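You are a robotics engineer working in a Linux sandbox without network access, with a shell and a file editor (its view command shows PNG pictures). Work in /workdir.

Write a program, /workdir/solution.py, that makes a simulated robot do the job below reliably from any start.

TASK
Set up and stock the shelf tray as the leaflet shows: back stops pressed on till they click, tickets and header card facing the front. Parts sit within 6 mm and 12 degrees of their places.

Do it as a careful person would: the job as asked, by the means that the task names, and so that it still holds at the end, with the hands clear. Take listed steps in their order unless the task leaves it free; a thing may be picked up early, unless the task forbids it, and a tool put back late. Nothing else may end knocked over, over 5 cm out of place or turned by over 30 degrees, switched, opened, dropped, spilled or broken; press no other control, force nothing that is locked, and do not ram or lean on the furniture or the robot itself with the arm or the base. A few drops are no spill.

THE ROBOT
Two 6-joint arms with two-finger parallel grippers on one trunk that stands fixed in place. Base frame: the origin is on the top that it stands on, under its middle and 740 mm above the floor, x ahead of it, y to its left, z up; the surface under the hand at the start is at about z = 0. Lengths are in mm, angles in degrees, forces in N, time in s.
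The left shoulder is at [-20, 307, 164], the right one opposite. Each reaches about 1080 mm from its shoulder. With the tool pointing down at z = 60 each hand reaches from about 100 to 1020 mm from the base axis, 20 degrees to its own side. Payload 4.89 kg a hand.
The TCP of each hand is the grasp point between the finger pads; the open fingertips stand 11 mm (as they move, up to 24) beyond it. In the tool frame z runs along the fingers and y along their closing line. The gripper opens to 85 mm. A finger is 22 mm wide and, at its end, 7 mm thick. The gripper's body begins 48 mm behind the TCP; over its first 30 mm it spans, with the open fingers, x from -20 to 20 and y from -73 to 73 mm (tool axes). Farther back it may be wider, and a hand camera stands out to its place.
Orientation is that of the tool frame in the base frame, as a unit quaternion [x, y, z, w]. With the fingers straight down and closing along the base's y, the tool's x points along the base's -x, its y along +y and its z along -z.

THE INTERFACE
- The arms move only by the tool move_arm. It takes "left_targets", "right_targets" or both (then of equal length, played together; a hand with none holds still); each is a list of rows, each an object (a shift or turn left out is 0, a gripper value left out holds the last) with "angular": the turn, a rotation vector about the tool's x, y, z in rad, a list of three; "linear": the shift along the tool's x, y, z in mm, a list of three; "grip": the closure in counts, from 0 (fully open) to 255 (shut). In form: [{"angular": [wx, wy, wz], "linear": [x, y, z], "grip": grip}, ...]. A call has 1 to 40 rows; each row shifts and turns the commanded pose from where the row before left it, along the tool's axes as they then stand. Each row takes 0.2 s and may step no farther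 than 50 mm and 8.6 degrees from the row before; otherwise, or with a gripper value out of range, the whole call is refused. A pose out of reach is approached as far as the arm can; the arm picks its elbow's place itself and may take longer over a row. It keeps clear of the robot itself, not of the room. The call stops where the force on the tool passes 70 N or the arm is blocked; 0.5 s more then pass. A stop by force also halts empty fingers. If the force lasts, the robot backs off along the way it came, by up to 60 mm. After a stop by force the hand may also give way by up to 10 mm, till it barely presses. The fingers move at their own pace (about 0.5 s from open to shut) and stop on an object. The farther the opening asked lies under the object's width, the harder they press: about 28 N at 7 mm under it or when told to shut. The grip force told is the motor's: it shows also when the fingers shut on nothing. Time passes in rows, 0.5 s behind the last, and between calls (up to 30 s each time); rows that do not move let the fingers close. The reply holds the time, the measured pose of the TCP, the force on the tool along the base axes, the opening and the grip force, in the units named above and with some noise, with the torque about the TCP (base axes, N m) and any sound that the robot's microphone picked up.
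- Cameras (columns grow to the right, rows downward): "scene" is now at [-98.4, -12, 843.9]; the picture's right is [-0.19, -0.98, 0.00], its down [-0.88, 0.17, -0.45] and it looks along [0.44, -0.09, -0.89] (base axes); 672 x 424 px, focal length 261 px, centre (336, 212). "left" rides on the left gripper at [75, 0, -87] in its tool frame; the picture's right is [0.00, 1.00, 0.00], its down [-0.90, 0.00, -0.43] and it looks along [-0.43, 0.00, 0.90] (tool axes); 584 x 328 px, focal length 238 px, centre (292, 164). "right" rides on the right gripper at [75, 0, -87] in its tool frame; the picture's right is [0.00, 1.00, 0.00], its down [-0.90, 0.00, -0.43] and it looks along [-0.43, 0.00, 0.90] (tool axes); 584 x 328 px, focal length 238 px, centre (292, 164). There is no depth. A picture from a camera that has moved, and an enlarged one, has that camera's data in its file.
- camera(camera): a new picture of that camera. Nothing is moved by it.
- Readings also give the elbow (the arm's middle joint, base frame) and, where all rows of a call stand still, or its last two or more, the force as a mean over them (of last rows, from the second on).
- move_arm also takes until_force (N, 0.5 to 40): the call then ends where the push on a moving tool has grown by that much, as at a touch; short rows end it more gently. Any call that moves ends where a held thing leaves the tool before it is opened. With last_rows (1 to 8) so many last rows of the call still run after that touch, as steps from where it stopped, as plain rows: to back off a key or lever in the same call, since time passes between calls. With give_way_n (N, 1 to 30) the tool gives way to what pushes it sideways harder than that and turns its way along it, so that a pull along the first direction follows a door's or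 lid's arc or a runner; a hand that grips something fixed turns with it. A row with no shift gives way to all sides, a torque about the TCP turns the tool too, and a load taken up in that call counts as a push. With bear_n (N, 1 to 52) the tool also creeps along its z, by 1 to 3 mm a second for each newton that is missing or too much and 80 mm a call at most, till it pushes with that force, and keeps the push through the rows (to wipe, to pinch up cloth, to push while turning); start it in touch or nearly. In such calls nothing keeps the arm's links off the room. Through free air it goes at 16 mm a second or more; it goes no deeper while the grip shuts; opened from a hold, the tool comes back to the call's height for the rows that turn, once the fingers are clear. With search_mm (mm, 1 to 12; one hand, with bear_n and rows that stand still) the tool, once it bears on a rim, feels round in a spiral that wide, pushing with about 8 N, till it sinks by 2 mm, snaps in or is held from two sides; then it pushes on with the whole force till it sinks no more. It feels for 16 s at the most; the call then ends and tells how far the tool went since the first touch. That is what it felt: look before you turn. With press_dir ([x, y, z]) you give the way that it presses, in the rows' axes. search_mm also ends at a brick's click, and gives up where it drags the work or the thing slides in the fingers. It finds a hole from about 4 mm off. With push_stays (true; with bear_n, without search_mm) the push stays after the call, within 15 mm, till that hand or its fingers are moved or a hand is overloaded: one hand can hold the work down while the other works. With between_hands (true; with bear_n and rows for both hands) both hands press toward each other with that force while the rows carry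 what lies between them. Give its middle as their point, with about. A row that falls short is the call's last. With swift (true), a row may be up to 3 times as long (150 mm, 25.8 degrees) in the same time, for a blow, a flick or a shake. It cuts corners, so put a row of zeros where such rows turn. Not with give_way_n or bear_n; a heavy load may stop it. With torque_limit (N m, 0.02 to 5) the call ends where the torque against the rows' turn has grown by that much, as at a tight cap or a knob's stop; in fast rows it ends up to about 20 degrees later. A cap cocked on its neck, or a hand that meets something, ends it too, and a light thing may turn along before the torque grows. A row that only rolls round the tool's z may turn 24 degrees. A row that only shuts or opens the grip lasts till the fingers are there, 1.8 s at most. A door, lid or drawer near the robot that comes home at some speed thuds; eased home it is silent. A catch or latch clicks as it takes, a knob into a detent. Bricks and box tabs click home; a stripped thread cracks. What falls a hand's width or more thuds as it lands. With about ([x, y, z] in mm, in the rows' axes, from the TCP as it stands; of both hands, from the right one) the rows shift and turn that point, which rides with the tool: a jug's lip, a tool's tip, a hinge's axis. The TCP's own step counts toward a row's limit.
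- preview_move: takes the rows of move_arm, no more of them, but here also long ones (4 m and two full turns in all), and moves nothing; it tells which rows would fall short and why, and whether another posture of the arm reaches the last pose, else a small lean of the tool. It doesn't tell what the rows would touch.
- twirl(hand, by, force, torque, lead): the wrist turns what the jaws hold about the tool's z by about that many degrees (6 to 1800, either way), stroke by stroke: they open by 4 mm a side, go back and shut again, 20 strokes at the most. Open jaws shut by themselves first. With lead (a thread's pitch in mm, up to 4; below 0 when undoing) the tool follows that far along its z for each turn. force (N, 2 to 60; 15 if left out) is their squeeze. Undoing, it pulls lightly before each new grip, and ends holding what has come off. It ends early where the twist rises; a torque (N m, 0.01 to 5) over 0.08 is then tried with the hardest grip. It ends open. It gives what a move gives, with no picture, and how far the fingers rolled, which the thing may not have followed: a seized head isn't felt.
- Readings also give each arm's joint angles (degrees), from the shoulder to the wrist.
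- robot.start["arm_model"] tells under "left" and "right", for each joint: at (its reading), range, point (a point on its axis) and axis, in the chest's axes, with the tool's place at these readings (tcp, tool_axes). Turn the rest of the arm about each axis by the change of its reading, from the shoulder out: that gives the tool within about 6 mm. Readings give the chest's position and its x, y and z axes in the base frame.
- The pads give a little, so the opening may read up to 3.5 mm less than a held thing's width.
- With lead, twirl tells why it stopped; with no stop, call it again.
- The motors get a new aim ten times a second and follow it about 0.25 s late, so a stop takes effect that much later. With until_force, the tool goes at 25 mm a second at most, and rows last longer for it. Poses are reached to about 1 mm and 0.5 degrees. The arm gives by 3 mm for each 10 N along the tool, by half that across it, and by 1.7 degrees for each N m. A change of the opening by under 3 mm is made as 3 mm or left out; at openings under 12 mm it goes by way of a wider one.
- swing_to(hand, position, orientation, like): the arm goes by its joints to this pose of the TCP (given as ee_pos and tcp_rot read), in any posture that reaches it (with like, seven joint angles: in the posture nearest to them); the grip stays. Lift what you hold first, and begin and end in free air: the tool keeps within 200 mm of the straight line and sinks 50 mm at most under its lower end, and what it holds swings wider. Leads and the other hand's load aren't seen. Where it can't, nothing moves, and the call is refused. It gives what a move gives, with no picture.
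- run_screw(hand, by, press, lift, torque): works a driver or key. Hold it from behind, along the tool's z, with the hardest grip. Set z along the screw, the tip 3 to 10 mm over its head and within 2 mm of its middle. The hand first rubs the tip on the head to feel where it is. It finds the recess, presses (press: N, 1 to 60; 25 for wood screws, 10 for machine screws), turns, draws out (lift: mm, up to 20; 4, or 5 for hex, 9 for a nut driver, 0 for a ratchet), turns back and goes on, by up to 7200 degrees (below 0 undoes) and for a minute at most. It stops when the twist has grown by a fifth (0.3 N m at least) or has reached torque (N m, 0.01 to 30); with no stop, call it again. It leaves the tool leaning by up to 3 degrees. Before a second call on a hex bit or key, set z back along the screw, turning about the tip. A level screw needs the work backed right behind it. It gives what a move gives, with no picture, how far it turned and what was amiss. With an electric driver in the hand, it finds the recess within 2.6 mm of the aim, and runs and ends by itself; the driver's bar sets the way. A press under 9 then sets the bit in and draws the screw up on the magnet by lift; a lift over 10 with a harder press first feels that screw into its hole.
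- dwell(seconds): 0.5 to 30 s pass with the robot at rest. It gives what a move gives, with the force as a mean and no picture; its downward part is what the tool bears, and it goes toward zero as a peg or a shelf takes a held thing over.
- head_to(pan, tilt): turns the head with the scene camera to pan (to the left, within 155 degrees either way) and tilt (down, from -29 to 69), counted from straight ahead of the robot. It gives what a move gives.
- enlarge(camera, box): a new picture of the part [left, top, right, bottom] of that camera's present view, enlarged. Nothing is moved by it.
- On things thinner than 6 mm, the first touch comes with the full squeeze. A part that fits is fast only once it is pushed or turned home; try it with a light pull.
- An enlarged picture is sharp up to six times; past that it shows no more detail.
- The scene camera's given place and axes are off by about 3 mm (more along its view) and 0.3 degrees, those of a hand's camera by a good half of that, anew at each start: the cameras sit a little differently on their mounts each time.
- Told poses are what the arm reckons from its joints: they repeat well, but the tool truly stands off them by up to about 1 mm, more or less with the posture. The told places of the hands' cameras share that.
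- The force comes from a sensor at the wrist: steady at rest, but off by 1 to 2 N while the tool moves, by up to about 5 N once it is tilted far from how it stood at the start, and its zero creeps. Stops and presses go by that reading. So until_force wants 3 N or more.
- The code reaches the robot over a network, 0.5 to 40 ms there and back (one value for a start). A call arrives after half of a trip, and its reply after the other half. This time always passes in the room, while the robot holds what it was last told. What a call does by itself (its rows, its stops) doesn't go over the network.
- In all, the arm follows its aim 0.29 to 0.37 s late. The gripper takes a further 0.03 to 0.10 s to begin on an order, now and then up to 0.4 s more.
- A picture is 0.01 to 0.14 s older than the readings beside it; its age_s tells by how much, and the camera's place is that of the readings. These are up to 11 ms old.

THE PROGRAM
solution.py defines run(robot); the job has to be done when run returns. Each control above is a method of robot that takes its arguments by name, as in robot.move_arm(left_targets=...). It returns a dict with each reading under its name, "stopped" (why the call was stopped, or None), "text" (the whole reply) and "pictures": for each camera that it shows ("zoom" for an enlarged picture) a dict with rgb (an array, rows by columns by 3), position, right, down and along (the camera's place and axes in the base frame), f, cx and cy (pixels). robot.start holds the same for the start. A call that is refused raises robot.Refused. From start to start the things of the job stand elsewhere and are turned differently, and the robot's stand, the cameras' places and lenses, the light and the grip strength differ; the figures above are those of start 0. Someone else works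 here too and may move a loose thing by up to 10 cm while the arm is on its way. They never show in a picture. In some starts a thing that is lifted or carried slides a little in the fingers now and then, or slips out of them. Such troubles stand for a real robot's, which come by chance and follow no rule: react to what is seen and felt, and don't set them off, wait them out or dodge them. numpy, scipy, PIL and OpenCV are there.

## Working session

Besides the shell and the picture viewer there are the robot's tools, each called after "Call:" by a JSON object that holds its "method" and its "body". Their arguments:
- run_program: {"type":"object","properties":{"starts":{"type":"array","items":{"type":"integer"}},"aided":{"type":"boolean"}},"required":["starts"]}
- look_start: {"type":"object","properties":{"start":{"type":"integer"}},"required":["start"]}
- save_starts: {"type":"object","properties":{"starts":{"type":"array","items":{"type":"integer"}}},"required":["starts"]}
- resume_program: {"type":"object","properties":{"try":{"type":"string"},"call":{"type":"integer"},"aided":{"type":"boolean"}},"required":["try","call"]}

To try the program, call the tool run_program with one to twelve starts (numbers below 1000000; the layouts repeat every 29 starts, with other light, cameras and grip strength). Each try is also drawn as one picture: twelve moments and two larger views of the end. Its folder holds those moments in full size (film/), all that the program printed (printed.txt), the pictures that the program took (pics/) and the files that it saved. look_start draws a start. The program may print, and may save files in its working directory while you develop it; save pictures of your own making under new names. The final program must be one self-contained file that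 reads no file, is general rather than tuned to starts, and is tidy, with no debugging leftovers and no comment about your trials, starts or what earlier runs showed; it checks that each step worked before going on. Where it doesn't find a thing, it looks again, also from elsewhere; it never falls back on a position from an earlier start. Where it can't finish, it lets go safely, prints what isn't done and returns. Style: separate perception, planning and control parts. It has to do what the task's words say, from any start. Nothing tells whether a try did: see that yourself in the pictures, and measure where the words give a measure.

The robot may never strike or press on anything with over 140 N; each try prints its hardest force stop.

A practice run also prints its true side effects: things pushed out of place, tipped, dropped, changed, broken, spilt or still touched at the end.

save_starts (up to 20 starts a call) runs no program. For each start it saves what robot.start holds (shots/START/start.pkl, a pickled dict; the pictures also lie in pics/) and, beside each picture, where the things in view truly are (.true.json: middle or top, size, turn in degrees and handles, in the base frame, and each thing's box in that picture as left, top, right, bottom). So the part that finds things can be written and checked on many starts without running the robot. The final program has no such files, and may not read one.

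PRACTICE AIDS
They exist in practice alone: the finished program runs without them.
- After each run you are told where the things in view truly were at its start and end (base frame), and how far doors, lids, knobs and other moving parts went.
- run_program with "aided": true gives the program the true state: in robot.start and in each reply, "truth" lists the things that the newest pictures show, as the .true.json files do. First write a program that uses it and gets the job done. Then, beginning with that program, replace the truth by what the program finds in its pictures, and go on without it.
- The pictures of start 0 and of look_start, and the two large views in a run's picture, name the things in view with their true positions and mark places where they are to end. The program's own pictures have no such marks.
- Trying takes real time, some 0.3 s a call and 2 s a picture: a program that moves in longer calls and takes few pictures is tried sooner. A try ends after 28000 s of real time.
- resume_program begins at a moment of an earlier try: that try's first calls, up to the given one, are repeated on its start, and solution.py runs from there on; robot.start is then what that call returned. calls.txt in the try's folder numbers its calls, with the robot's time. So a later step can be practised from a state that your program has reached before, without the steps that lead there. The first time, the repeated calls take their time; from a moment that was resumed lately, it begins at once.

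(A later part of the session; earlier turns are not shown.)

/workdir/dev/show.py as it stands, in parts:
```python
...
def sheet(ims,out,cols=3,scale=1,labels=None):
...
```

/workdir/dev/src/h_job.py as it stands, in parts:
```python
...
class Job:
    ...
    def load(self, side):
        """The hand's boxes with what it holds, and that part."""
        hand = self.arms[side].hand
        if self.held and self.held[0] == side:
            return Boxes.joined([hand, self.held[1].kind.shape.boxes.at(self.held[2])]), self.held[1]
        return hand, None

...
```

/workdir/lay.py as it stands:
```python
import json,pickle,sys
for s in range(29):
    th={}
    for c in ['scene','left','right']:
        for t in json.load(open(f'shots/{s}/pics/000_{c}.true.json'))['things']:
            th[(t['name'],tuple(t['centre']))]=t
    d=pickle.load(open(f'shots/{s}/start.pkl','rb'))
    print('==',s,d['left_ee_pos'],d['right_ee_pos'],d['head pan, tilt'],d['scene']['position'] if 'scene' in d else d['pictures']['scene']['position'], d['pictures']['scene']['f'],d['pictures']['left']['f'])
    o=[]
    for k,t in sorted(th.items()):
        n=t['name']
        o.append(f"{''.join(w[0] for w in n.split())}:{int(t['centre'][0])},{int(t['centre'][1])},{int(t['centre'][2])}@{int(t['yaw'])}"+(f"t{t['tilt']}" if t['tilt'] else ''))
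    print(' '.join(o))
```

```bash
cd /workdir/dev/src; cat g_control.py h_job.py; cd ..; cat hook_log.py hook_truth.py lib.py build.sh p.sh
```

```text
# =====================================================================================
# CONTROL
# =====================================================================================

class Setback(Exception):
    """A step didn't work; the job looks again and goes on from what it finds."""


def paced(poses, step, angle=7.0):
    """Row by row along a way, starting and ending softly."""
    lengths = [max(d / step, a / angle, 1e-6) for d, a in map(difference, poses, poses[1:])]
    marks = np.concatenate([[0], np.cumsum(lengths)])
    for count in itertools.count(1):
        speeds = np.minimum(1, np.minimum(np.arange(count) + 1, count - np.arange(count)) / 3)
        if speeds.sum() >= marks[-1]:
            break
    spots = np.interp(np.cumsum(speeds) / speeds.sum() * marks[-1], marks, np.arange(len(poses)))
    starts = np.minimum(spots.astype(int), len(poses) - 2)
    return [between(poses[i], poses[i + 1], spot - i) for i, spot in zip(starts, spots)]


class Arm:
    """One arm and its gripper."""

    def __init__(self, robot, side, readings):
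        self.robot, self.side, self.readings = robot, side, readings

    def reading(self, name):
        return self.readings[f"{self.side}_{name}"]

    @property
    def tool(self):
        return frame(Rotation.from_quat(self.reading("tcp_rot")).as_matrix(), self.reading("ee_pos"))

    @property
    def posture(self):
        return Posture(self.side, np.delete(self.reading("joint angles"), 2))

    @property
    def gap(self):
        return self.reading("finger_gap")

    @property
    def hand(self):
        return gripper(round(self.gap))

    def send(self, rows, **options):
        """Plays rows; tells why they were stopped, if they were."""
        for first in range(0, len(rows), 40):
            self.readings.update(self.robot.move_arm(**{f"{self.side}_targets": rows[first:first + 40]}, **options))
            if self.readings["stopped"]:
                return self.readings["stopped"]
        return None

    def rows(self, poses):
        steps = [inverse(a) @ b for a, b in zip([self.tool] + poses, poses)]
        return [{"linear": step[:3, 3].tolist(), "angular": rotation_vector(step).tolist()} for step in steps]

    def follow(self, legs, step=40.0):
        """Goes along the legs of a route, through free air."""
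        poses = []
        for leg in legs:
            poses += paced([poses[-1] if poses else self.tool] + leg[1:], step)
        stopped = self.send(self.rows(poses) + [{}]) if poses else None
        if stopped or (poses and difference(self.tool, poses[-1])[0] > 12):
            raise Setback(f"the {self.side} arm didn't get through: {stopped}")

    def go(self, tool, step=25.0):
        self.follow([[self.tool, tool]], step)

    def trim(self, tool, tolerance=0.25):
        """Takes out what is left between the tool and a pose."""
        for _ in range(4):
            distance, degrees = difference(self.tool, tool)
            if distance < tolerance and degrees < 0.7 * tolerance:
                break
            self.send(self.rows(paced([self.tool, tool], 10.0)) + [{}])

    def feel(self, tool, force, step):
        """Goes straight towards a pose; tells whether it met something on the way."""
        start = self.tool
        count = int(np.ceil(difference(start, tool)[0] / step)) + 1
        stopped = self.send(self.rows([between(start, tool, (i + 1) / count) for i in range(count)]),
                            until_force=force)
        return stopped is not None

    def set_gap(self, gap):
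        self.send([{"grip": int(np.clip(round(3 * (OPEN - gap)), 0, 255))}])


class Cameras:
    """Takes pictures, and knows for each what the robot itself hides."""

    def __init__(self, robot, arms):
        self.robot, self.arms = robot, arms
        self.whole = dict(robot.start["pictures"])
        self.errors = {name: np.zeros(6) for name in self.whole}

    def view_of(self, name, picture):
        view = View(picture, self.errors[name])
        view.blockers = Boxes.joined([MAST_FOOT] + [arm.hand.at(arm.tool) for arm in self.arms.values()])
        view.arms = Balls.joined([MAST] + [arm.posture.links for arm in self.arms.values()])
        return view

    def take(self, name, around=None):
        """A picture, enlarged round the given points if these lie close together."""
        whole = self.whole[name]
        size = np.array(whole["rgb"].shape[1::-1])
        if around is not None:
            pose = self.arms[name].tool @ CAMERA_MOUNT if name in SIDES else camera_pose(whole)
            local = apply(inverse(pose), around)
            pixels = np.clip(local[:, :2] / np.maximum(local[:, 2:], 1) * whole["f"] + size / 2, 0, size)
            span = size * np.clip((np.ptp(pixels, axis=0) / size).max(), 0.2, 1)
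            if span[0] < 0.85 * size[0]:
                corner = np.clip((pixels.min(0) + pixels.max(0) - span) / 2, 0, size - span)
                box = [int(value) for value in (*corner, *(corner + span))]
                return self.view_of(name, self.robot.enlarge(camera=name, box=box)["pictures"]["zoom"])
        self.whole[name] = self.robot.camera(camera=name)["pictures"][name]
        return self.view_of(name, self.whole[name])


# =====================================================================================
# THE JOB
# =====================================================================================

class Job:
    def __init__(self, robot):
        self.robot, self.readings = robot, dict(robot.start)
        self.arms = {side: Arm(robot, side, self.readings) for side in SIDES}
        self.cameras = Cameras(robot, self.arms)
        self.world = World()
        self.planner = None
        self.held = None        # (side, part, its pose in the tool's frame)
        self.plate_seen = {}

    def load(self, side):
        """The hand's boxes with what it holds, and that part."""
        hand = self.arms[side].hand
        if self.held and self.held[0] == side:
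            return Boxes.joined([hand, self.held[1].kind.shape.boxes.at(self.held[2])]), self.held[1]
        return hand, None

    def travel(self, side, tool, rests=None):
        arm, idle = self.arms[side], self.arms[other(side)]
        goal, (hand, part) = Posture.reaching(side, tool), self.load(side)
        rests = self.planner.rests_beside([goal], hand) if rests is None else rests
        for rest in sorted(rests, key=lambda rest: abs(rest.joints[0] - idle.posture.joints[0])):
            there = np.abs(rest.joints - idle.posture.joints).max() < 3
            aside = [] if there else self.planner.route(idle.posture, rest, idle.hand, arm.posture, part)
            legs = None if aside is None else self.planner.route(arm.posture, goal, hand, rest, part)
            if legs is not None:
                idle.follow(aside)
                arm.follow(legs)
                return
        raise Setback(f"no way for the {side} arm")

    def calibrate(self, side):
        arm, views = self.arms[side], []
        arm.set_gap(OPEN)
        centre = self.world.plate[:3, 3]
        for offset in sorted(itertools.product(range(-120, 121, 40), repeat=2), key=np.linalg.norm):
            tools = [shift(*(centre + (*offset, height))) @ turn(Z, degrees) @ DOWN
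                     for height, degrees in ((230, 0), (130, 90), (230, 180), (130, 270))]
            for extra in (0, 30, 60):
                postures = [self.planner.free(side, tool @ turn(Z, extra), OPEN_HAND) for tool in tools]
                if None not in postures:
                    break
            else:
                continue
            for posture in sorted(postures, key=lambda posture: posture.joints[5]):
                self.travel(side, posture.tool)
                views.append(self.cameras.take(side))
            break
        others = Boxes.joined([part.boxes for part in self.world.parts])
        self.cameras.errors[side], self.world.plate = calibrate(views, self.world.plate, others)
        self.plate_seen[side] = self.world.plate

    def measure(self, part, views, reach):
        half = part.kind.shape.size.max() / 2
        return fit_outline(views, part.kind.shape, part.pose, on_table(reach, min(12, np.degrees(reach / half))),
                           1.6 * reach, self.world.obstacles(part))

    def pick(self, carry):
        arm, part, grasp = self.arms[carry.side], carry.part, carry.grasp
        self.travel(carry.side, shift(z=90) @ carry.pick.tool, carry.pick.rests)
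        view = self.cameras.take(carry.side, part.boxes.grown(15).corners().reshape(-1, 3))
        fit = self.measure(part, [view], 6)
        if fit.support < 0.4:
            raise Setback(f"the {part.name} isn't where it was")
        part.pose = fit.pose
        tool = part.pose @ grasp.tool
        arm.set_gap(grasp.opening)
        arm.go(shift(z=35) @ tool)
        arm.trim(shift(z=35) @ tool)
        if arm.feel(tool, 6, 4):
            raise Setback("touched")
        arm.trim(tool)
        self.cameras.take(carry.side)
        arm.set_gap(grasp.width - 12)
        if not -3.8 < arm.gap - grasp.width < 2:
            raise Setback("nothing in the fingers")
        self.held = (carry.side, part, inverse(arm.tool) @ part.pose)
        self.cameras.take(carry.side)
        part.holder = None
        arm.go(shift(z=40) @ arm.tool, 8)
        self.cameras.take(carry.side)

    def put(self, carry):
        arm, part, spot = self.arms[carry.side], carry.part, carry.spot
        hand, _ = self.load(carry.side)
        obstacles = self.planner.obstacles(part)
        up = next(up for up in range(20, 200, 5) if hand.at(shift(z=up) @ carry.put.tool).clearance(obstacles) > 18.5)
        self.travel(carry.side, shift(z=up) @ carry.put.tool, carry.put.rests)
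        view = self.cameras.take(carry.side)
        goal = spot.pose
        if spot.place is not None:
            part.pose = arm.tool @ self.held[2]
            others = Boxes.joined([part.boxes for part in self.world.parts])
            fit = fit_outline([view], PLATE, self.plate_seen[carry.side], on_table(2, 0.5), 3, others)
            goal = (fit.pose if fit.support > 0.4 else self.plate_seen[carry.side]) @ inverse(self.world.plate) @ goal
        tool = goal @ inverse(self.held[2])
        rim = part.kind.rim if spot.place is not None else 12 if spot.holder else 0
        arm.trim(shift(z=up) @ tool, 0.6)
        arm.feel(shift(z=rim + 5) @ tool, 6, 4)
        arm.trim(shift(z=rim + 5) @ tool)
        arm.feel(shift(z=-3) @ tool, 5, 1.5)
        if part.kind is STOP and spot.place is not None:
            arm.feel(shift(z=-14) @ tool, 36, 1.0)
        self.cameras.take(carry.side)
        arm.set_gap(carry.grasp.release)
        self.held = None
        part.pose, part.place, part.holder = goal, spot.place, spot.holder
        arm.go(shift(z=70) @ arm.tool, 15)
        self.cameras.take(carry.side)

    def fill(self, kind, index):
        for _ in range(6):
            parts = [part for part in self.world.parts if part.kind is kind and part.place is None
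                     and (kind not in (CARTON, TICKET) or part.colour == COLOURS[index])]
            carries = [carry for carry in (self.planner.plan(part, index) for part in parts) if carry]
            if not carries:
                return
            carry = min(carries, key=lambda carry: carry.cost)
            try:
                self.pick(carry)
                self.put(carry)
            except Setback as setback:
                self.recover(carry, setback)
            if self.world.placed(kind, index):
                return

    def run(self):
        self.survey()
        for side in SIDES:
            self.calibrate(side)
        for kind in STEPS:
            for index in range(len(kind.places)):
                self.fill(kind, index)


def run(robot):
    Job(robot).run()


# ---------------------------------------------------------------- dev logging
import pickle, sys, traceback
LOG = []
class Spy:
    def __init__(s, robot):
        s._r, s.start, s.Refused, s.n, s.truth, s.state = robot, robot.start, robot.Refused, 0, robot.start.get('truth'), dict(robot.start)
    def __getattr__(s, name):
        def call(**kw):
            r = getattr(s._r, name)(**kw); s.n += 1
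            f = sys._getframe(1); tag = []
            while f and len(tag) < 7:
                if f.f_code.co_name not in ('send', 'run', 'call', '<module>', '<listcomp>', '<lambda>', 'w'): tag.append(f.f_code.co_name)
                if f.f_code.co_name == 'run': break
                f = f.f_back
            tag = '<'.join(tag)
            if 'truth' in r: s.truth = r['truth']
            if 'left_ee_pos' in r: s.state = {k: v for k, v in r.items() if k not in ('pictures', 'truth')}
            e = dict(n=s.n, name=name, tag=tag, state=s.state, truth=r.get('truth'), kw={k: v for k, v in kw.items() if not k.endswith('targets')}, side=next((k[:-8] for k in kw if k.endswith('targets')), kw.get('camera')))
            if r.get('pictures'): e['pic'] = list(r['pictures'].values())[0]
            LOG.append(e)
            if name == 'move_arm':
                h = e['side']; extra = [l for l in r['text'].split('\n') if not l.startswith(('t:', 'left_', 'right_', 'chest', 'head'))]
                print(f"#{s.n} t{r['t']:.0f} {h[0]} {tag} {r[h+'_ee_pos']} F{r[h+'_force']} g{r[h+'_finger_gap']}", r['stopped'] or '', ' | '.join(extra)[:200])
            return r
        return call
_fit = fit_outline
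def fit_outline(views, shape, pose, *a, **k):
    f = _fit(views, shape, pose, *a, **k); c = sys._getframe(1).f_code.co_name
    if c in ('measure', 'put', 'measure_plate', 'measure_load'):
        print('  fit', c, 'at', f.pose[:3, 3].round(1), round(heading(f.pose), 2), 'moved', (inverse(pose) @ f.pose)[:3, 3].round(2), np.degrees(rotation_vector(inverse(pose) @ f.pose)).round(2), 'sup %.2f' % f.support, f.count, f.doubt.round(2))
    return f
def run(robot):
    job = Job(Spy(robot))
    try: job.run()
    except Exception: traceback.print_exc(file=sys.stdout)
    finally: pickle.dump(dict(log=LOG, errors=job.cameras.errors, start=robot.start), open('log.pkl', 'wb'))


NAMES={'back stop':(STOP,'orange'),'lane divider':(DIVIDER,'white'),'front fence':(FENCE,'grey'),'mini liner carton':(CARTON,'purple'),'cotton swab carton':(CARTON,'green'),'fabric plaster carton':(CARTON,'red'),'header card':(HEADER,'teal'),**{c+' price ticket':(TICKET,c) for c in COLOURS}}
def true_pose(t): return shift(*t['centre'])@turn(Z,t['yaw'])@turn(X,t['tilt'])
def absorb(job,seen):
    w=job.world
    for t in job.robot.truth:
        key=(t['name'],tuple(np.round(np.array(t['centre'])/8)))
        if any(n==t['name'] and np.linalg.norm(np.array(c)-t['centre'])<8 for n,c in seen): continue
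        seen.append((t['name'],t['centre'])); T=true_pose(t)
        if t['name']=='shelf tray plate': w.plate=T@shift(z=-18)
        elif t['name']=='shelf tray leaflet': w.fixtures.append(Boxes.spanning((-210,210,-3,3,-164,164)).at(T@turn(X,-36)))
        elif t['name'] in NAMES:
            k,c=NAMES[t['name']];p=Part(k,c,T);w.parts.append(p)
            if k not in (STOP,CARTON):
                p.holder=Holder(k,shift(*T[:2,3])@turn(Z,t['yaw']));w.holders.append(p.holder);p.pose=p.holder.seat(k)
def survey(job):
    v=View(job.robot.start['pictures']['scene'],np.zeros(6))
    xs,ys=np.meshgrid(np.arange(-300,1100,5.),np.arange(-1100,1100,5.))
    px,_=v.project(np.stack([xs,ys,0*xs],-1));t=sample(v.tones,px);c=np.stack([t[...,0]-t[...,1],t[...,2]-t[...,1]],-1)
    core=(xs>100)&(xs<500)&(abs(ys)<400)&v.covers(px)&(c[...,0]>.08)&(c[...,1]<-.08)
    m=(np.abs(c-np.median(c[core],0)).max(-1)<.06)&v.covers(px)
    m=ndimage.binary_opening(m,iterations=2)&(xs>-40)&(xs<700)
    job.world.fixtures.append(Boxes.spanning((-1000,1000,ys[m].max()+40,2000,0,2000),(860,2000,-2000,2000,0,2000)))
    seen=[];absorb(job,seen);job.planner=Planner(job.world)
    for side in SIDES:
        a=job.arms[side];a.follow(job.planner.route(a.posture,job.planner.rests[side][0],a.hand,job.arms[other(side)].posture))
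    job.cameras.take('scene');absorb(job,seen)
    for x in (150,550):
        for y in (-450,0,450):
            job.cameras.take('scene',np.array([(x+a,y+b,0.) for a in (-220,220) for b in (-250,250)]));absorb(job,seen)
    for side,s in (('left',1),('right',-1)):
        for x,y,d in ((330,520,0),(330,200,0),(300,100,180)):
            p=next(filter(None,(job.planner.free(side,shift(x,s*(y-k),400)@turn(Z,d+e)@DOWN@turn(Y,15),OPEN_HAND) for k in (0,100,200) for e in (0,30,-30))),None)
            if p: job.travel(side,p.tool);job.cameras.take(side);absorb(job,seen)
    print('parts',len(job.world.parts))
def recover(job,carry,setback):
    print('SETBACK',setback); arm=job.arms[carry.side]; part=carry.part
    job.cameras.take(carry.side); job.cameras.take('scene')
    if job.held and abs(arm.gap-carry.grasp.width)<3.8 and arm.gap>1.5: raise RuntimeError('still held')
    job.held=None; arm.set_gap(carry.grasp.opening); arm.go(shift(z=60)@arm.tool); job.cameras.take(carry.side)
    ts=[t for t in job.robot.truth if NAMES.get(t['name'],(0,0))==(part.kind,part.colour) and all(np.linalg.norm(p.pose[:3,3]-t['centre'])>10 for p in job.world.parts if p is not part)]
    print('truth',ts)
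    part.pose=true_pose(ts[0])
    if part.kind not in (STOP,CARTON) and not part.upright: job.world.parts.remove(part)
Job.survey,Job.recover=survey,recover
_pick=Job.pick
def w(job,c):
    print('== CARRY',c.part.name,c.side,'cost %.1f'%c.cost,'from',c.part.pose[:3,3].round(),'to',c.spot.pose[:3,3].round(1),round(heading(c.spot.pose)),c.spot.place); _pick(job,c)
Job.pick=w
import glob,os
_D=os.path.dirname(os.path.abspath(__file__))
exec(compile(''.join(open(f).read() for f in sorted(glob.glob(_D+'/src/*.py'))),'solution','exec'))
import pickle,json,time,sys
def start(s): return pickle.load(open(f'{_D}/../shots/{s}/start.pkl','rb'))
def truth(s):
    return json.load(open(f'{_D}/../shots/{s}/pics/000_scene.true.json'))['things']
def tool_of(r,h): return frame(Rotation.from_quat(r[h+'_tcp_rot']).as_matrix(),r[h+'_ee_pos'])
def joints_of(r,h): return np.delete(r[h+'_joint angles'],2)
#!/bin/bash
cd /workdir/dev; cat src/*.py "$@" > ../solution.py; python3 -m py_compile ../solution.py && wc -l ../solution.py
#!/bin/bash
sed -E "s/(left|right) joints allow a turn about the tool's z of: \[[^]]*\]//g; s/stopped in row ([0-9]+) \((left|right) hand\): the force on the tool changed by as much.*/TOUCH \1/; s/<fill//; s/ \| *$//" $1/printed.txt
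```

```bash
cd /workdir; ls runs/012_start22 runs/012_start22/film | head -50; cat dev/show.py; cat dev/feas.py; python3 lay.py | head -80; ls shots/3 shots/3/pics
```

```text
runs/012_start22:
calls.txt
film
film.png
log.pkl
pics
printed.txt
solution.py

runs/012_start22/film:
00_0s.png
01_33s.png
02_71s.png
03_114s.png
04_170s.png
05_230s.png
06_342s.png
07_466s.png
08_582s.png
09_682s.png
10_800s.png
11_901s.png
import pickle,sys
from PIL import Image,ImageDraw
def sheet(ims,out,cols=3,scale=1,labels=None):
    ims=[Image.fromarray(i) if not isinstance(i,Image.Image) else i for i in ims]
    if scale!=1: ims=[i.resize((int(i.width*scale),int(i.height*scale)),Image.LANCZOS) for i in ims]
    w=max(i.width for i in ims);h=max(i.height for i in ims)
    S=Image.new('RGB',(w*cols,h*((len(ims)+cols-1)//cols)))
    for k,i in enumerate(ims):
        i=i.copy()
        if labels: ImageDraw.Draw(i).text((3,3),str(labels[k]),fill=(255,255,0))
        S.paste(i,((k%cols)*w,(k//cols)*h))
    S.save(out)
if __name__=='__main__':
    L=pickle.load(open(sys.argv[1],'rb'))
    idx=eval(sys.argv[2]); 
    sheet([L[i]['pic']['rgb'] for i in idx],sys.argv[3],int(sys.argv[4]) if len(sys.argv)>4 else 3,float(sys.argv[5]) if len(sys.argv)>5 else 1,[f"{i} {L[i]['tag']}" for i in idx])
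from lib import *
NAMES={'back stop':(STOP,'orange'),'lane divider':(DIVIDER,'white'),'front fence':(FENCE,'grey'),'mini liner carton':(CARTON,'purple'),'cotton swab carton':(CARTON,'green'),'fabric plaster carton':(CARTON,'red'),'header card':(HEADER,'teal'),**{c+' price ticket':(TICKET,c) for c in COLOURS}}
def wall(s):
    v=View(start(s)['pictures']['scene'],np.zeros(6))
    xs,ys=np.meshgrid(np.arange(-300,1100,5.),np.arange(-1100,1100,5.))
    px,_=v.project(np.stack([xs,ys,0*xs],-1));t=sample(v.tones,px);c=np.stack([t[...,0]-t[...,1],t[...,2]-t[...,1]],-1)
    core=(xs>100)&(xs<500)&(abs(ys)<400)&v.covers(px)&(c[...,0]>.08)&(c[...,1]<-.08)
    m=(np.abs(c-np.median(c[core],0)).max(-1)<.06)&v.covers(px)
    m=ndimage.binary_opening(m,iterations=2)&(xs>-40)&(xs<700)
    return ys[m].max()+40
WALL={s:wall(s) for s in range(29)}
def true_pose(t):
    T=shift(*t['centre'])@turn(Z,t['yaw'])
    return T@turn(X,t['tilt'])
def world_of(things):
    w=World()
    for t in things:
        T=true_pose(t)
        if t['name']=='shelf tray plate': w.plate=T@shift(z=-18)
        elif t['name']=='shelf tray leaflet':
            w.fixtures.append(Boxes.spanning((-210,210,-3,3,-164,164)).at(T@turn(X,-36)))
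        elif t['name'] in NAMES:
            k,c=NAMES[t['name']];p=Part(k,c,T);w.parts.append(p)
            if k not in (STOP,CARTON):
                p.holder=Holder(k,shift(*T[:2,3])@turn(Z,t['yaw']));w.holders.append(p.holder);p.pose=p.holder.seat(k)
    return w
if __name__=='__main__':
  for s in eval(sys.argv[1]):
    w=world_of(truth(s));w.fixtures.append(Boxes.spanning((-1000,1000,WALL[s],2000,0,2000),(860,2000,-2000,2000,0,2000)));P=Planner(w);out=[];t0=time.time()
    for kind in STEPS:
        for i in range(len(kind.places)):
            c=[p for p in w.parts if p.kind is kind and p.place is None and (kind not in (CARTON,TICKET) or p.colour==COLOURS[i])]
            if not c: out.append('-');continue
            p=c[0];txt=''
            for n in range(3):
                cy=P.plan(p,i)
                if cy is None: txt+=f'FAIL({p.name} {i})';p.pose=w.plate@kind.seat(i);p.place=i;p.holder=None;break
                a=Posture.reaching(cy.side,shift(z=40)@p.pose@cy.grasp.tool);b=Posture.reaching(cy.side,shift(z=40)@cy.put.tool)
                hand=Boxes.joined([gripper(cy.grasp.width),kind.shape.boxes.at(inverse(cy.grasp.tool))])
                r=next((r for r in (P.route(a,b,hand,q,p) for q in cy.put.rests if q in cy.pick.rests) if r),None)
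                txt+=f"{cy.side[0]}{cy.cost:.0f}"+('!' if r is None else '+' if len(r)>3 else '')
                p.pose,p.place,p.holder=cy.spot.pose,cy.spot.place,cy.spot.holder
                if p.place is not None: break
            out.append(txt)
    print(s,' '.join(out),f'{time.time()-t0:.0f}s',flush=True)
== 0 [473.2, -35.9, 287.3] [350.3, -897.6, 349.7] [-11.1, 63.3] [-98.4 -12.  843.9] 260.7 237.7
bs:212,74,36@-88 bs:368,233,36@-69 bs:480,139,8@132t96 csc:386,-596,44@-171 fpc:391,-483,44@39 ff:492,-194,26@-92 gpt:274,-451,24@-102 hc:484,-461,73@-96 ld:316,-29,36@-3 ld:318,5,36@-3 ld:320,39,36@-3 ld:322,73,36@-3 mlc:652,-464,44@-58 ppt:244,-597,24@-102 rpt:259,-524,24@-102 stp:157,-218,18@-24
== 1 [644.5, 240.2, 267.2] [483.1, -286.4, 275.9] [-11.2, 60.0] [-94.5 -12.9 847.6] 306.4 237.7
bs:294,416,8@-46t96 bs:382,315,8@-177t96 bs:497,328,8@146t96 csc:451,-197,44@142 fpc:357,-216,44@-172 ff:503,-3,26@-88 gpt:145,-177,24@-58 hc:603,-267,73@-57 ld:205,284,36@17 ld:215,252,36@17 ld:225,219,36@17 ld:235,187,36@17 mlc:255,-505,44@4 ppt:225,-304,24@-58 rpt:185,-241,24@-58 stp:304,-9,18@176
== 2 [644.5, 56.3, 241.5] [486.9, -431.0, 326.5] [-9.7, 59.5] [-93.7 -11.3 848.2] 327.2 237.7
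bs:234,259,36@-104 bs:243,326,36@-63 bs:416,347,36@-80 ch:471,-409,20@-93 csc:383,-408,44@-27 fpc:383,-252,44@46 fh:488,-91,10@-90 ff:488,-91,26@-90 gpt:243,-283,24@-107 hc:471,-409,73@-93 ld:357,268,36@5 ld:360,234,36@5 ld:363,200,36@5 ld:366,167,36@5 stl:645,15,133@-95 stp:328,-50,18@-90
== 3 [470.9, -60.0, 268.3] [252.2, -295.4, 331.7] [-15.6, 62.8] [-98.9 -17.1 844.5] 295.8 237.7
bs:95,148,8@-164t96 bs:418,284,36@-71 bs:422,179,36@-103 csc:391,-554,44@-155 fpc:170,-321,44@-147 ff:482,-55,26@-101 gpt:277,-358,24@-94 hc:525,-422,73@-99 ld:301,105,36@-1 ld:302,139,36@-1 ld:302,173,36@-1 ld:302,207,36@-1 mlc:187,-494,44@-66 ppt:266,-508,24@-94 rpt:272,-433,24@-94 stp:257,-105,18@-49
== 4 [637.7, 487.0, 288.4] [554.4, -85.6, 318.9] [13.1, 64.1] [-99.7  14.1 843. ] 307.0 237.7
bs:269,394,36@-66 bs:566,343,8@-6t96 csc:157,-60,44@20 fpc:345,-185,44@-120 ff:481,49,26@-87 gpt:271,-146,24@-100 hc:492,-211,73@-113 ld:384,358,36@1 ld:384,392,36@1 ld:385,290,36@1 ld:385,324,36@1 mlc:127,-288,44@91 ppt:245,-294,24@-100 rpt:258,-220,24@-100 stl:682,57,133@-90 stp:328,100,18@-90
== 5 [579.7, 329.2, 290.2] [531.8, -178.4, 292.9] [7.9, 61.4] [-95.6   9.  845.9] 259.8 237.7
bs:356,390,36@-68 bs:554,488,8@149t96 csc:307,-347,44@-87 fpc:373,-117,44@-141 ff:488,151,26@-93 gpt:104,-109,24@-74 hc:622,-156,73@-101 ld:199,358,36@26 ld:214,328,36@26 ld:229,297,36@26 ld:244,267,36@26 mlc:508,-195,44@134 ppt:144,-254,24@-74 rpt:124,-182,24@-74 stl:670,203,133@-93 stp:284,66,18@174
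== 6 [570.4, 237.7, 280.8] [592.3, -184.5, 329.0] [7.1, 63.8] [-98.3   7.6 843.3] 269.3 237.7
bs:344,450,36@-72 bs:367,322,36@-127 bs:502,447,8@102t96 csc:579,-286,44@130 fpc:197,-285,44@-144 ff:496,19,26@-100 gpt:284,-202,24@-92 hc:404,-289,73@-98 ld:223,367,36@8 ld:228,334,36@8 ld:232,300,36@8 ld:237,266,36@8 mlc:86,-65,44@-134 ppt:278,-352,24@-92 rpt:281,-277,24@-92 stp:295,49,18@73
== 7 [387.9, -9.8, 343.1] [551.0, -529.2, 315.6] [-8.9, 61.6] [-96.  -10.  845.7] 341.3 237.7
bs:172,237,36@-121 bs:255,270,36@-67 bs:434,316,36@-93 ch:498,-439,20@-96 fpc:321,-328,44@122 fh:494,-117,10@-97 ff:494,-117,26@-97 hc:498,-439,73@-96 ld:367,196,36@20 ld:379,164,36@20 ld:390,132,36@20 ld:402,100,36@20 mlc:360,-422,44@161 ppt:187,-496,24@-109 stp:285,-96,18@13 tcb:723,-700,38@-86
== 8 [321.4, 771.2, 246.4] [474.6, 3.1, 282.2] [12.6, 63.0] [-98.5  13.8 844.1] 256.1 237.7
bs:192,551,8@29t96 bs:306,569,36@-55 bs:399,601,36@-64 csc:102,-140,44@100 fpc:364,-28,44@17 ff:477,164,26@-86 gpt:241,-25,24@-76 hc:477,-136,73@-80 ld:413,505,36@2 ld:415,471,36@2 ld:416,437,36@2 ld:418,403,36@2 mlc:56,104,44@90 ppt:276,-171,24@-76 rpt:259,-98,24@-76 stp:267,193,18@-30
== 9 [556.8, 66.3, 280.5] [519.1, -484.0, 332.0] [-5.3, 62.5] [-96.6  -5.9 844.6] 330.2 237.7
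bs:131,264,36@-69 bs:274,276,36@-112 bs:366,330,8@121t96 ch:513,-424,20@-77 csc:348,-366,44@-80 fpc:150,-83,44@-13 fh:493,-166,10@-92 ff:493,-166,26@-92 hc:513,-424,73@-77 ld:272,95,36@-2 ld:273,129,36@-2 ld:274,163,36@-2 ld:276,197,36@-2 mlc:147,-207,44@-85 stl:663,-72,133@-96 stp:328,-100,18@-90
== 10 [546.3, 128.2, 313.7] [617.4, -485.6, 272.1] [1.9, 63.9] [-97.9   2.1 843.2] 304.7 237.7
bs:219,386,8@-179t96 bs:391,271,8@175t96 bs:417,365,8@169t96 csc:-3,-235,44@-178 fpc:318,-264,44@23 ff:434,-10,26@-88 gpt:240,-193,24@-102 hc:435,-275,73@-79 ld:141,278,36@21 ld:154,247,36@21 ld:166,215,36@21 ld:178,183,36@21 mlc:28,-113,44@-98 rpt:224,-266,24@-102 stp:240,16,18@-3 tcb:673,-600,38@-86
== 11 [571.7, 246.1, 268.5] [529.4, -186.2, 343.5] [-0.5, 61.4] [-9.500e+01 -6.000e-01  8.459e+02] 276.8 237.7
bs:240,348,36@-93 bs:368,456,36@-53 bs:473,316,8@-159t96 csc:360,-259,44@-76 fpc:205,-374,44@-97 ff:475,77,26@-102 gpt:288,-93,24@-88 hc:456,-303,73@-80 ld:345,346,36@2 ld:347,312,36@2 ld:348,278,36@2 ld:350,244,36@2 mlc:559,-327,44@68 ppt:294,-243,24@-88 rpt:291,-168,24@-88 stp:272,65,18@-178
== 12 [472.7, -41.8, 255.7] [350.2, -896.3, 272.0] [-20.8, 59.9] [-97.5 -23.7 847.7] 336.6 237.7
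bs:147,71,36@-130 bs:259,211,36@-121 bs:440,125,36@-45 csc:405,-653,44@-131 fpc:117,-601,44@125 ff:457,-279,26@-94 hc:571,-476,73@-109 ld:267,119,36@6 ld:271,85,36@6 ld:275,52,36@6 ld:278,18,36@6 mlc:421,-560,44@-180 ppt:278,-587,24@-91 rpt:279,-512,24@-91 stl:659,-123,133@-92 stp:250,-204,18@118
== 13 [210.7, 786.1, 247.2] [386.4, 41.1, 342.3] [21.2, 62.7] [-100.8   22.9  844.5] 267.0 237.7
bs:171,598,8@156t96 bs:243,565,36@-126 bs:396,584,8@-95t96 csc:165,-16,44@178 fpc:149,108,44@-37 ff:490,168,26@-93 gpt:267,-17,24@-82 hc:418,-176,73@-75 ld:250,377,36@-4 ld:253,411,36@-4 ld:255,445,36@-4 ld:257,479,36@-4 mlc:367,9,44@175 ppt:288,-166,24@-82 rpt:278,-91,24@-82 stp:328,200,18@-90
== 14 [582.7, 500.2, 279.0] [473.9, -18.0, 338.0] [17.3, 65.7] [-102.8   17.8  841.3] 272.5 237.7
csc:83,-83,44@178 fpc:631,-126,44@-8 fh:473,84,10@-87 ff:473,84,26@-87 gpt:274,-97,24@-93 hc:450,-217,73@-90 ld:261,294,36@-8 ld:265,328,36@-8 ld:270,362,36@-8 ld:275,395,36@-8 mlc:359,-170,44@-81 ppt:266,-247,24@-93 rpt:270,-172,24@-93 stl:618,156,133@-90 stp:328,100,18@-90 tcb:713,700,38@-97
== 15 [557.4, 63.5, 320.6] [591.8, -503.1, 332.0] [-12.4, 60.7] [-95.6 -14.1 846.8] 251.6 237.7
bs:216,293,36@-76 bs:342,319,8@63t96 bs:347,187,36@-113 csc:618,-342,44@-171 fpc:375,-342,44@-91 fh:474,-28,10@-84 ff:474,-28,26@-84 gpt:256,-286,24@-92 hc:469,-381,73@-81 ld:213,213,36@7 ld:217,179,36@7 ld:222,146,36@7 ld:226,112,36@7 mlc:60,-216,44@163 stl:674,-33,133@-94 stp:275,-67,18@8
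== 16 [546.9, 122.8, 328.5] [653.5, -282.2, 272.1] [-1.0, 61.4] [-95.   -1.2 845.9] 314.1 237.7
bs:124,333,36@-131 bs:191,320,36@-80 bs:372,407,36@-47 csc:445,-369,44@-15 fpc:383,-218,44@101 ff:477,-6,26@-94 gpt:257,-249,24@-92 hc:588,-272,73@-83 ld:330,270,36@1 ld:330,304,36@1 ld:331,202,36@1 ld:331,236,36@1 mlc:125,-112,44@-112 rpt:254,-324,24@-92 stl:631,173,133@-87 stp:328,0,18@-90
== 17 [547.7, 122.8, 346.3] [615.6, -373.8, 315.3] [-2.5, 59.2] [-92.6  -3.  848.5] 332.8 237.7
bs:194,323,36@-117 bs:229,411,8@-131t96 bs:453,416,36@-50 csc:401,-451,44@99 fpc:342,-277,44@-171 ff:473,-6,26@-99 gpt:272,-225,24@-91 hc:539,-287,73@-120 ld:395,181,36@-17 ld:405,213,36@-17 ld:415,246,36@-17 ld:425,278,36@-17 ppt:269,-374,24@-91 rpt:270,-299,24@-91 stl:667,74,133@-95 stp:309,-28,18@92
== 18 [557.5, 64.6, 300.7] [582.2, -403.4, 268.3] [-7.7, 63.0] [-97.5  -8.5 844.1] 293.5 237.7
bs:145,280,8@-46t96 bs:305,422,36@-116 bs:387,343,36@-110 csc:394,-491,44@-103 fpc:171,-138,44@145 ff:463,-17,26@-91 gpt:269,-259,24@-105 hc:478,-297,73@-108 ld:340,181,36@-1 ld:340,215,36@-1 ld:341,249,36@-1 ld:342,283,36@-1 mlc:355,-262,44@164 rpt:249,-331,24@-105 stl:637,66,133@-84 stp:328,0,18@-90
== 19 [259.0, 771.9, 273.0] [474.2, -15.1, 286.5] [15.3, 59.8] [-95.5  17.7 847.8] 257.1 237.7
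bs:138,580,36@-87 bs:349,607,36@-114 bs:452,514,8@148t96 csc:237,-281,44@42 fpc:177,-136,44@161 ff:483,243,26@-106 gpt:268,-37,24@-91 hc:518,-117,73@-87 ld:271,403,36@-23 ld:284,434,36@-23 ld:297,465,36@-23 ld:310,497,36@-23 mlc:378,-92,44@155 ppt:265,-187,24@-91 rpt:267,-112,24@-91 stp:262,182,18@80
== 20 [660.2, 360.7, 286.6] [547.0, -127.5, 249.8] [7.6, 65.5] [-99.3   8.1 838.9] 300.5 237.7
bs:428,520,8@105t96 ch:407,-214,20@-109 csc:565,-213,44@-179 fpc:91,-138,44@-157 ff:518,91,26@-90 gpt:276,-135,24@-89 hc:407,-214,73@-109 ld:407,384,36@18 ld:417,352,36@18 ld:428,320,36@18 ld:438,287,36@18 mlc:347,-417,44@-109 ppt:277,-285,24@-89 rpt:276,-210,24@-89 stl:674,204,133@-86 stp:298,49,18@-10
== 21 [225.6, 783.9, 317.1] [555.1, -80.8, 304.1] [16.4, 60.9] [-97.   18.6 846.5] 323.7 237.7
bs:149,538,36@-81 bs:290,528,36@-97 bs:413,585,36@-93 csc:229,-303,44@16 fpc:622,19,44@-16 ff:481,225,26@-96 gpt:285,-39,24@-74 hc:448,-173,73@-80 ld:395,508,36@4 ld:397,474,36@4 ld:400,440,36@4 ld:402,406,36@4 mlc:167,112,44@157 ppt:326,-183,24@-74 rpt:306,-111,24@-74 stp:328,200,18@-90
== 22 [548.8, 117.4, 325.7] [505.0, -357.3, 281.1] [-4.8, 61.0] [-93.9  -5.6 844.9] 320.3 237.7
bs:332,303,36@-63 bs:388,415,8@28t96 bs:555,369,8@-117t96 csc:306,-459,44@-46 fpc:556,-229,44@152 ff:472,-1,26@-93 gpt:188,-135,24@-92 hc:452,-274,73@-91 ld:205,295,36@8 ld:210,262,36@8 ld:215,228,36@8 ld:219,194,36@8 mlc:323,-209,44@52 rpt:186,-210,24@-92 stl:627,79,133@-88 stp:328,0,18@-90
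== 23 [607.0, 278.3, 246.0] [638.9, -276.6, 240.8] [6.3, 61.9] [-95.2   7.2 843.9] 266.8 237.7
bs:371,440,8@168t96 bs:503,421,8@-46t96 csc:329,-342,44@131 fpc:341,-74,44@-112 ff:422,-5,26@-86 gpt:180,-93,24@-75 hc:433,-259,73@-91 ld:285,248,36@0 ld:285,282,36@0 ld:285,316,36@0 ld:285,350,36@0 mlc:637,-181,44@116 ppt:220,-238,24@-75 rpt:200,-166,24@-75 stl:607,100,133@-95 stp:229,104,18@-175
== 24 [579.0, 204.6, 271.9] [570.1, -334.1, 268.5] [9.0, 64.8] [-99.7   9.5 842.2] 313.1 237.7
bs:305,471,36@-129 bs:490,304,36@-110 csc:480,-392,44@-7 fpc:516,-234,44@79 ff:478,93,26@-96 gpt:231,-151,24@-88 hc:380,-284,73@-92 ld:324,328,36@11 ld:330,294,36@11 ld:337,261,36@11 ld:344,228,36@11 mlc:412,-102,44@-61 ppt:235,-300,24@-88 rpt:233,-226,24@-88 stl:658,126,133@-83 stp:274,64,18@-178
== 25 [558.5, 53.8, 301.3] [425.4, -445.8, 307.0] [-20.4, 60.8] [-98.4 -22.9 846.6] 276.1 237.7
bs:142,234,36@-96 bs:273,262,36@-98 bs:462,228,8@102t96 ch:610,-278,20@-122 csc:420,-464,44@35 fpc:348,-344,44@-139 fh:477,-91,10@-93 ff:477,-91,26@-93 hc:610,-278,73@-122 ld:256,98,36@-2 ld:258,132,36@-2 ld:259,165,36@-2 ld:261,199,36@-2 mlc:299,-609,44@122 stl:646,68,133@-83 stp:258,-97,18@-82
== 26 [393.2, 475.5, 343.1] [560.5, 5.3, 310.0] [20.5, 64.6] [-102.6   21.4  842.4] 254.6 237.7
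bs:304,633,36@-110 bs:466,515,8@-70t96 ch:528,-74,20@-88 csc:431,-90,44@-111 fpc:104,-8,44@128 ff:458,188,26@-90 gpt:289,-53,24@-94 hc:528,-74,73@-88 ld:313,399,36@0 ld:313,433,36@0 ld:313,467,36@0 ld:313,501,36@0 mlc:192,-180,44@-133 ppt:278,-203,24@-94 rpt:284,-128,24@-94 stp:222,199,18@147
== 27 [556.5, 66.5, 324.5] [566.3, -397.7, 245.2] [2.0, 63.7] [-97.8   2.2 843.3] 327.9 237.7
bs:201,376,36@-102 bs:286,386,36@-116 bs:400,351,36@-104 ch:483,-309,20@-94 csc:290,-433,44@-123 fpc:583,-270,44@-162 ff:459,-49,26@-89 gpt:212,-227,24@-99 hc:483,-309,73@-94 ld:289,249,36@0 ld:289,283,36@0 ld:289,317,36@0 ld:290,215,36@0 mlc:332,-276,44@12 stl:637,71,133@-87 stp:228,-12,18@-156
== 28 [532.4, 177.9, 270.0] [566.3, -244.0, 294.8] [-5.4, 62.7] [-96.8  -6.  844.5] 267.4 237.7
bs:196,426,36@-104 bs:308,391,36@-104 bs:414,377,8@17t96 csc:139,-186,44@-115 fpc:551,-209,44@-20 ff:428,-35,26@-88 gpt:287,-187,24@-110 hc:396,-294,73@-76 ld:294,258,36@12 ld:301,225,36@12 ld:308,191,36@12 ld:314,158,36@12 ppt:236,-328,24@-110 rpt:262,-257,24@-110 stl:606,135,133@-82 stp:212,8,18@-2
shots/3:
pics
start.pkl

shots/3/pics:
000_left.json
000_left.png
000_left.true.json
000_right.json
000_right.png
000_right.true.json
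000_scene.json
000_scene.png
000_scene.true.json
```

View /workdir/start0/pics/000_scene.png

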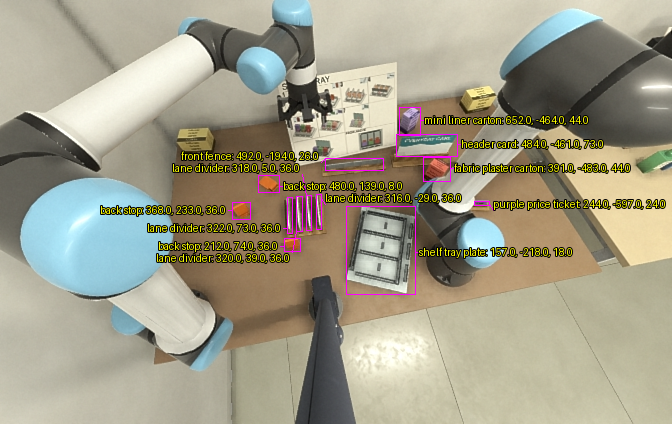

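```bash
cd /workdir/dev; python3 - <<'E'
import pickle
from show import sheet
L=pickle.load(open('../runs/012_start22/log.pkl','rb'))['log']
P=[e for e in L if 'pic' in e]
print(len(P),[(i,e['n'],e['tag'][:12]) for i,e in enumerate(P[:24])])
sheet([e['pic']['rgb'] for e in P[:7]],'/tmp/a.png',3,1)
sheet([e['pic']['rgb'] for e in P[7:16]],'/tmp/b.png',3,1)
E
```

```text
152 [(0, 3, 'take<survey'), (1, 4, 'take<survey'), (2, 5, 'take<survey'), (3, 6, 'take<survey'), (4, 7, 'take<survey'), (5, 8, 'take<survey'), (6, 9, 'take<survey'), (7, 11, 'take<survey'), (8, 13, 'take<survey'), (9, 15, 'take<survey'), (10, 18, 'take<survey'), (11, 20, 'take<survey'), (12, 22, 'take<survey'), (13, 26, 'take<calibra'), (14, 28, 'take<calibra'), (15, 30, 'take<calibra'), (16, 32, 'take<calibra'), (17, 36, 'take<calibra'), (18, 38, 'take<calibra'), (19, 40, 'take<calibra'), (20, 42, 'take<calibra'), (21, 45, 'take<pick<fi'), (22, 57, 'take<pick<fi'), (23, 59, 'take<pick<fi')]
```

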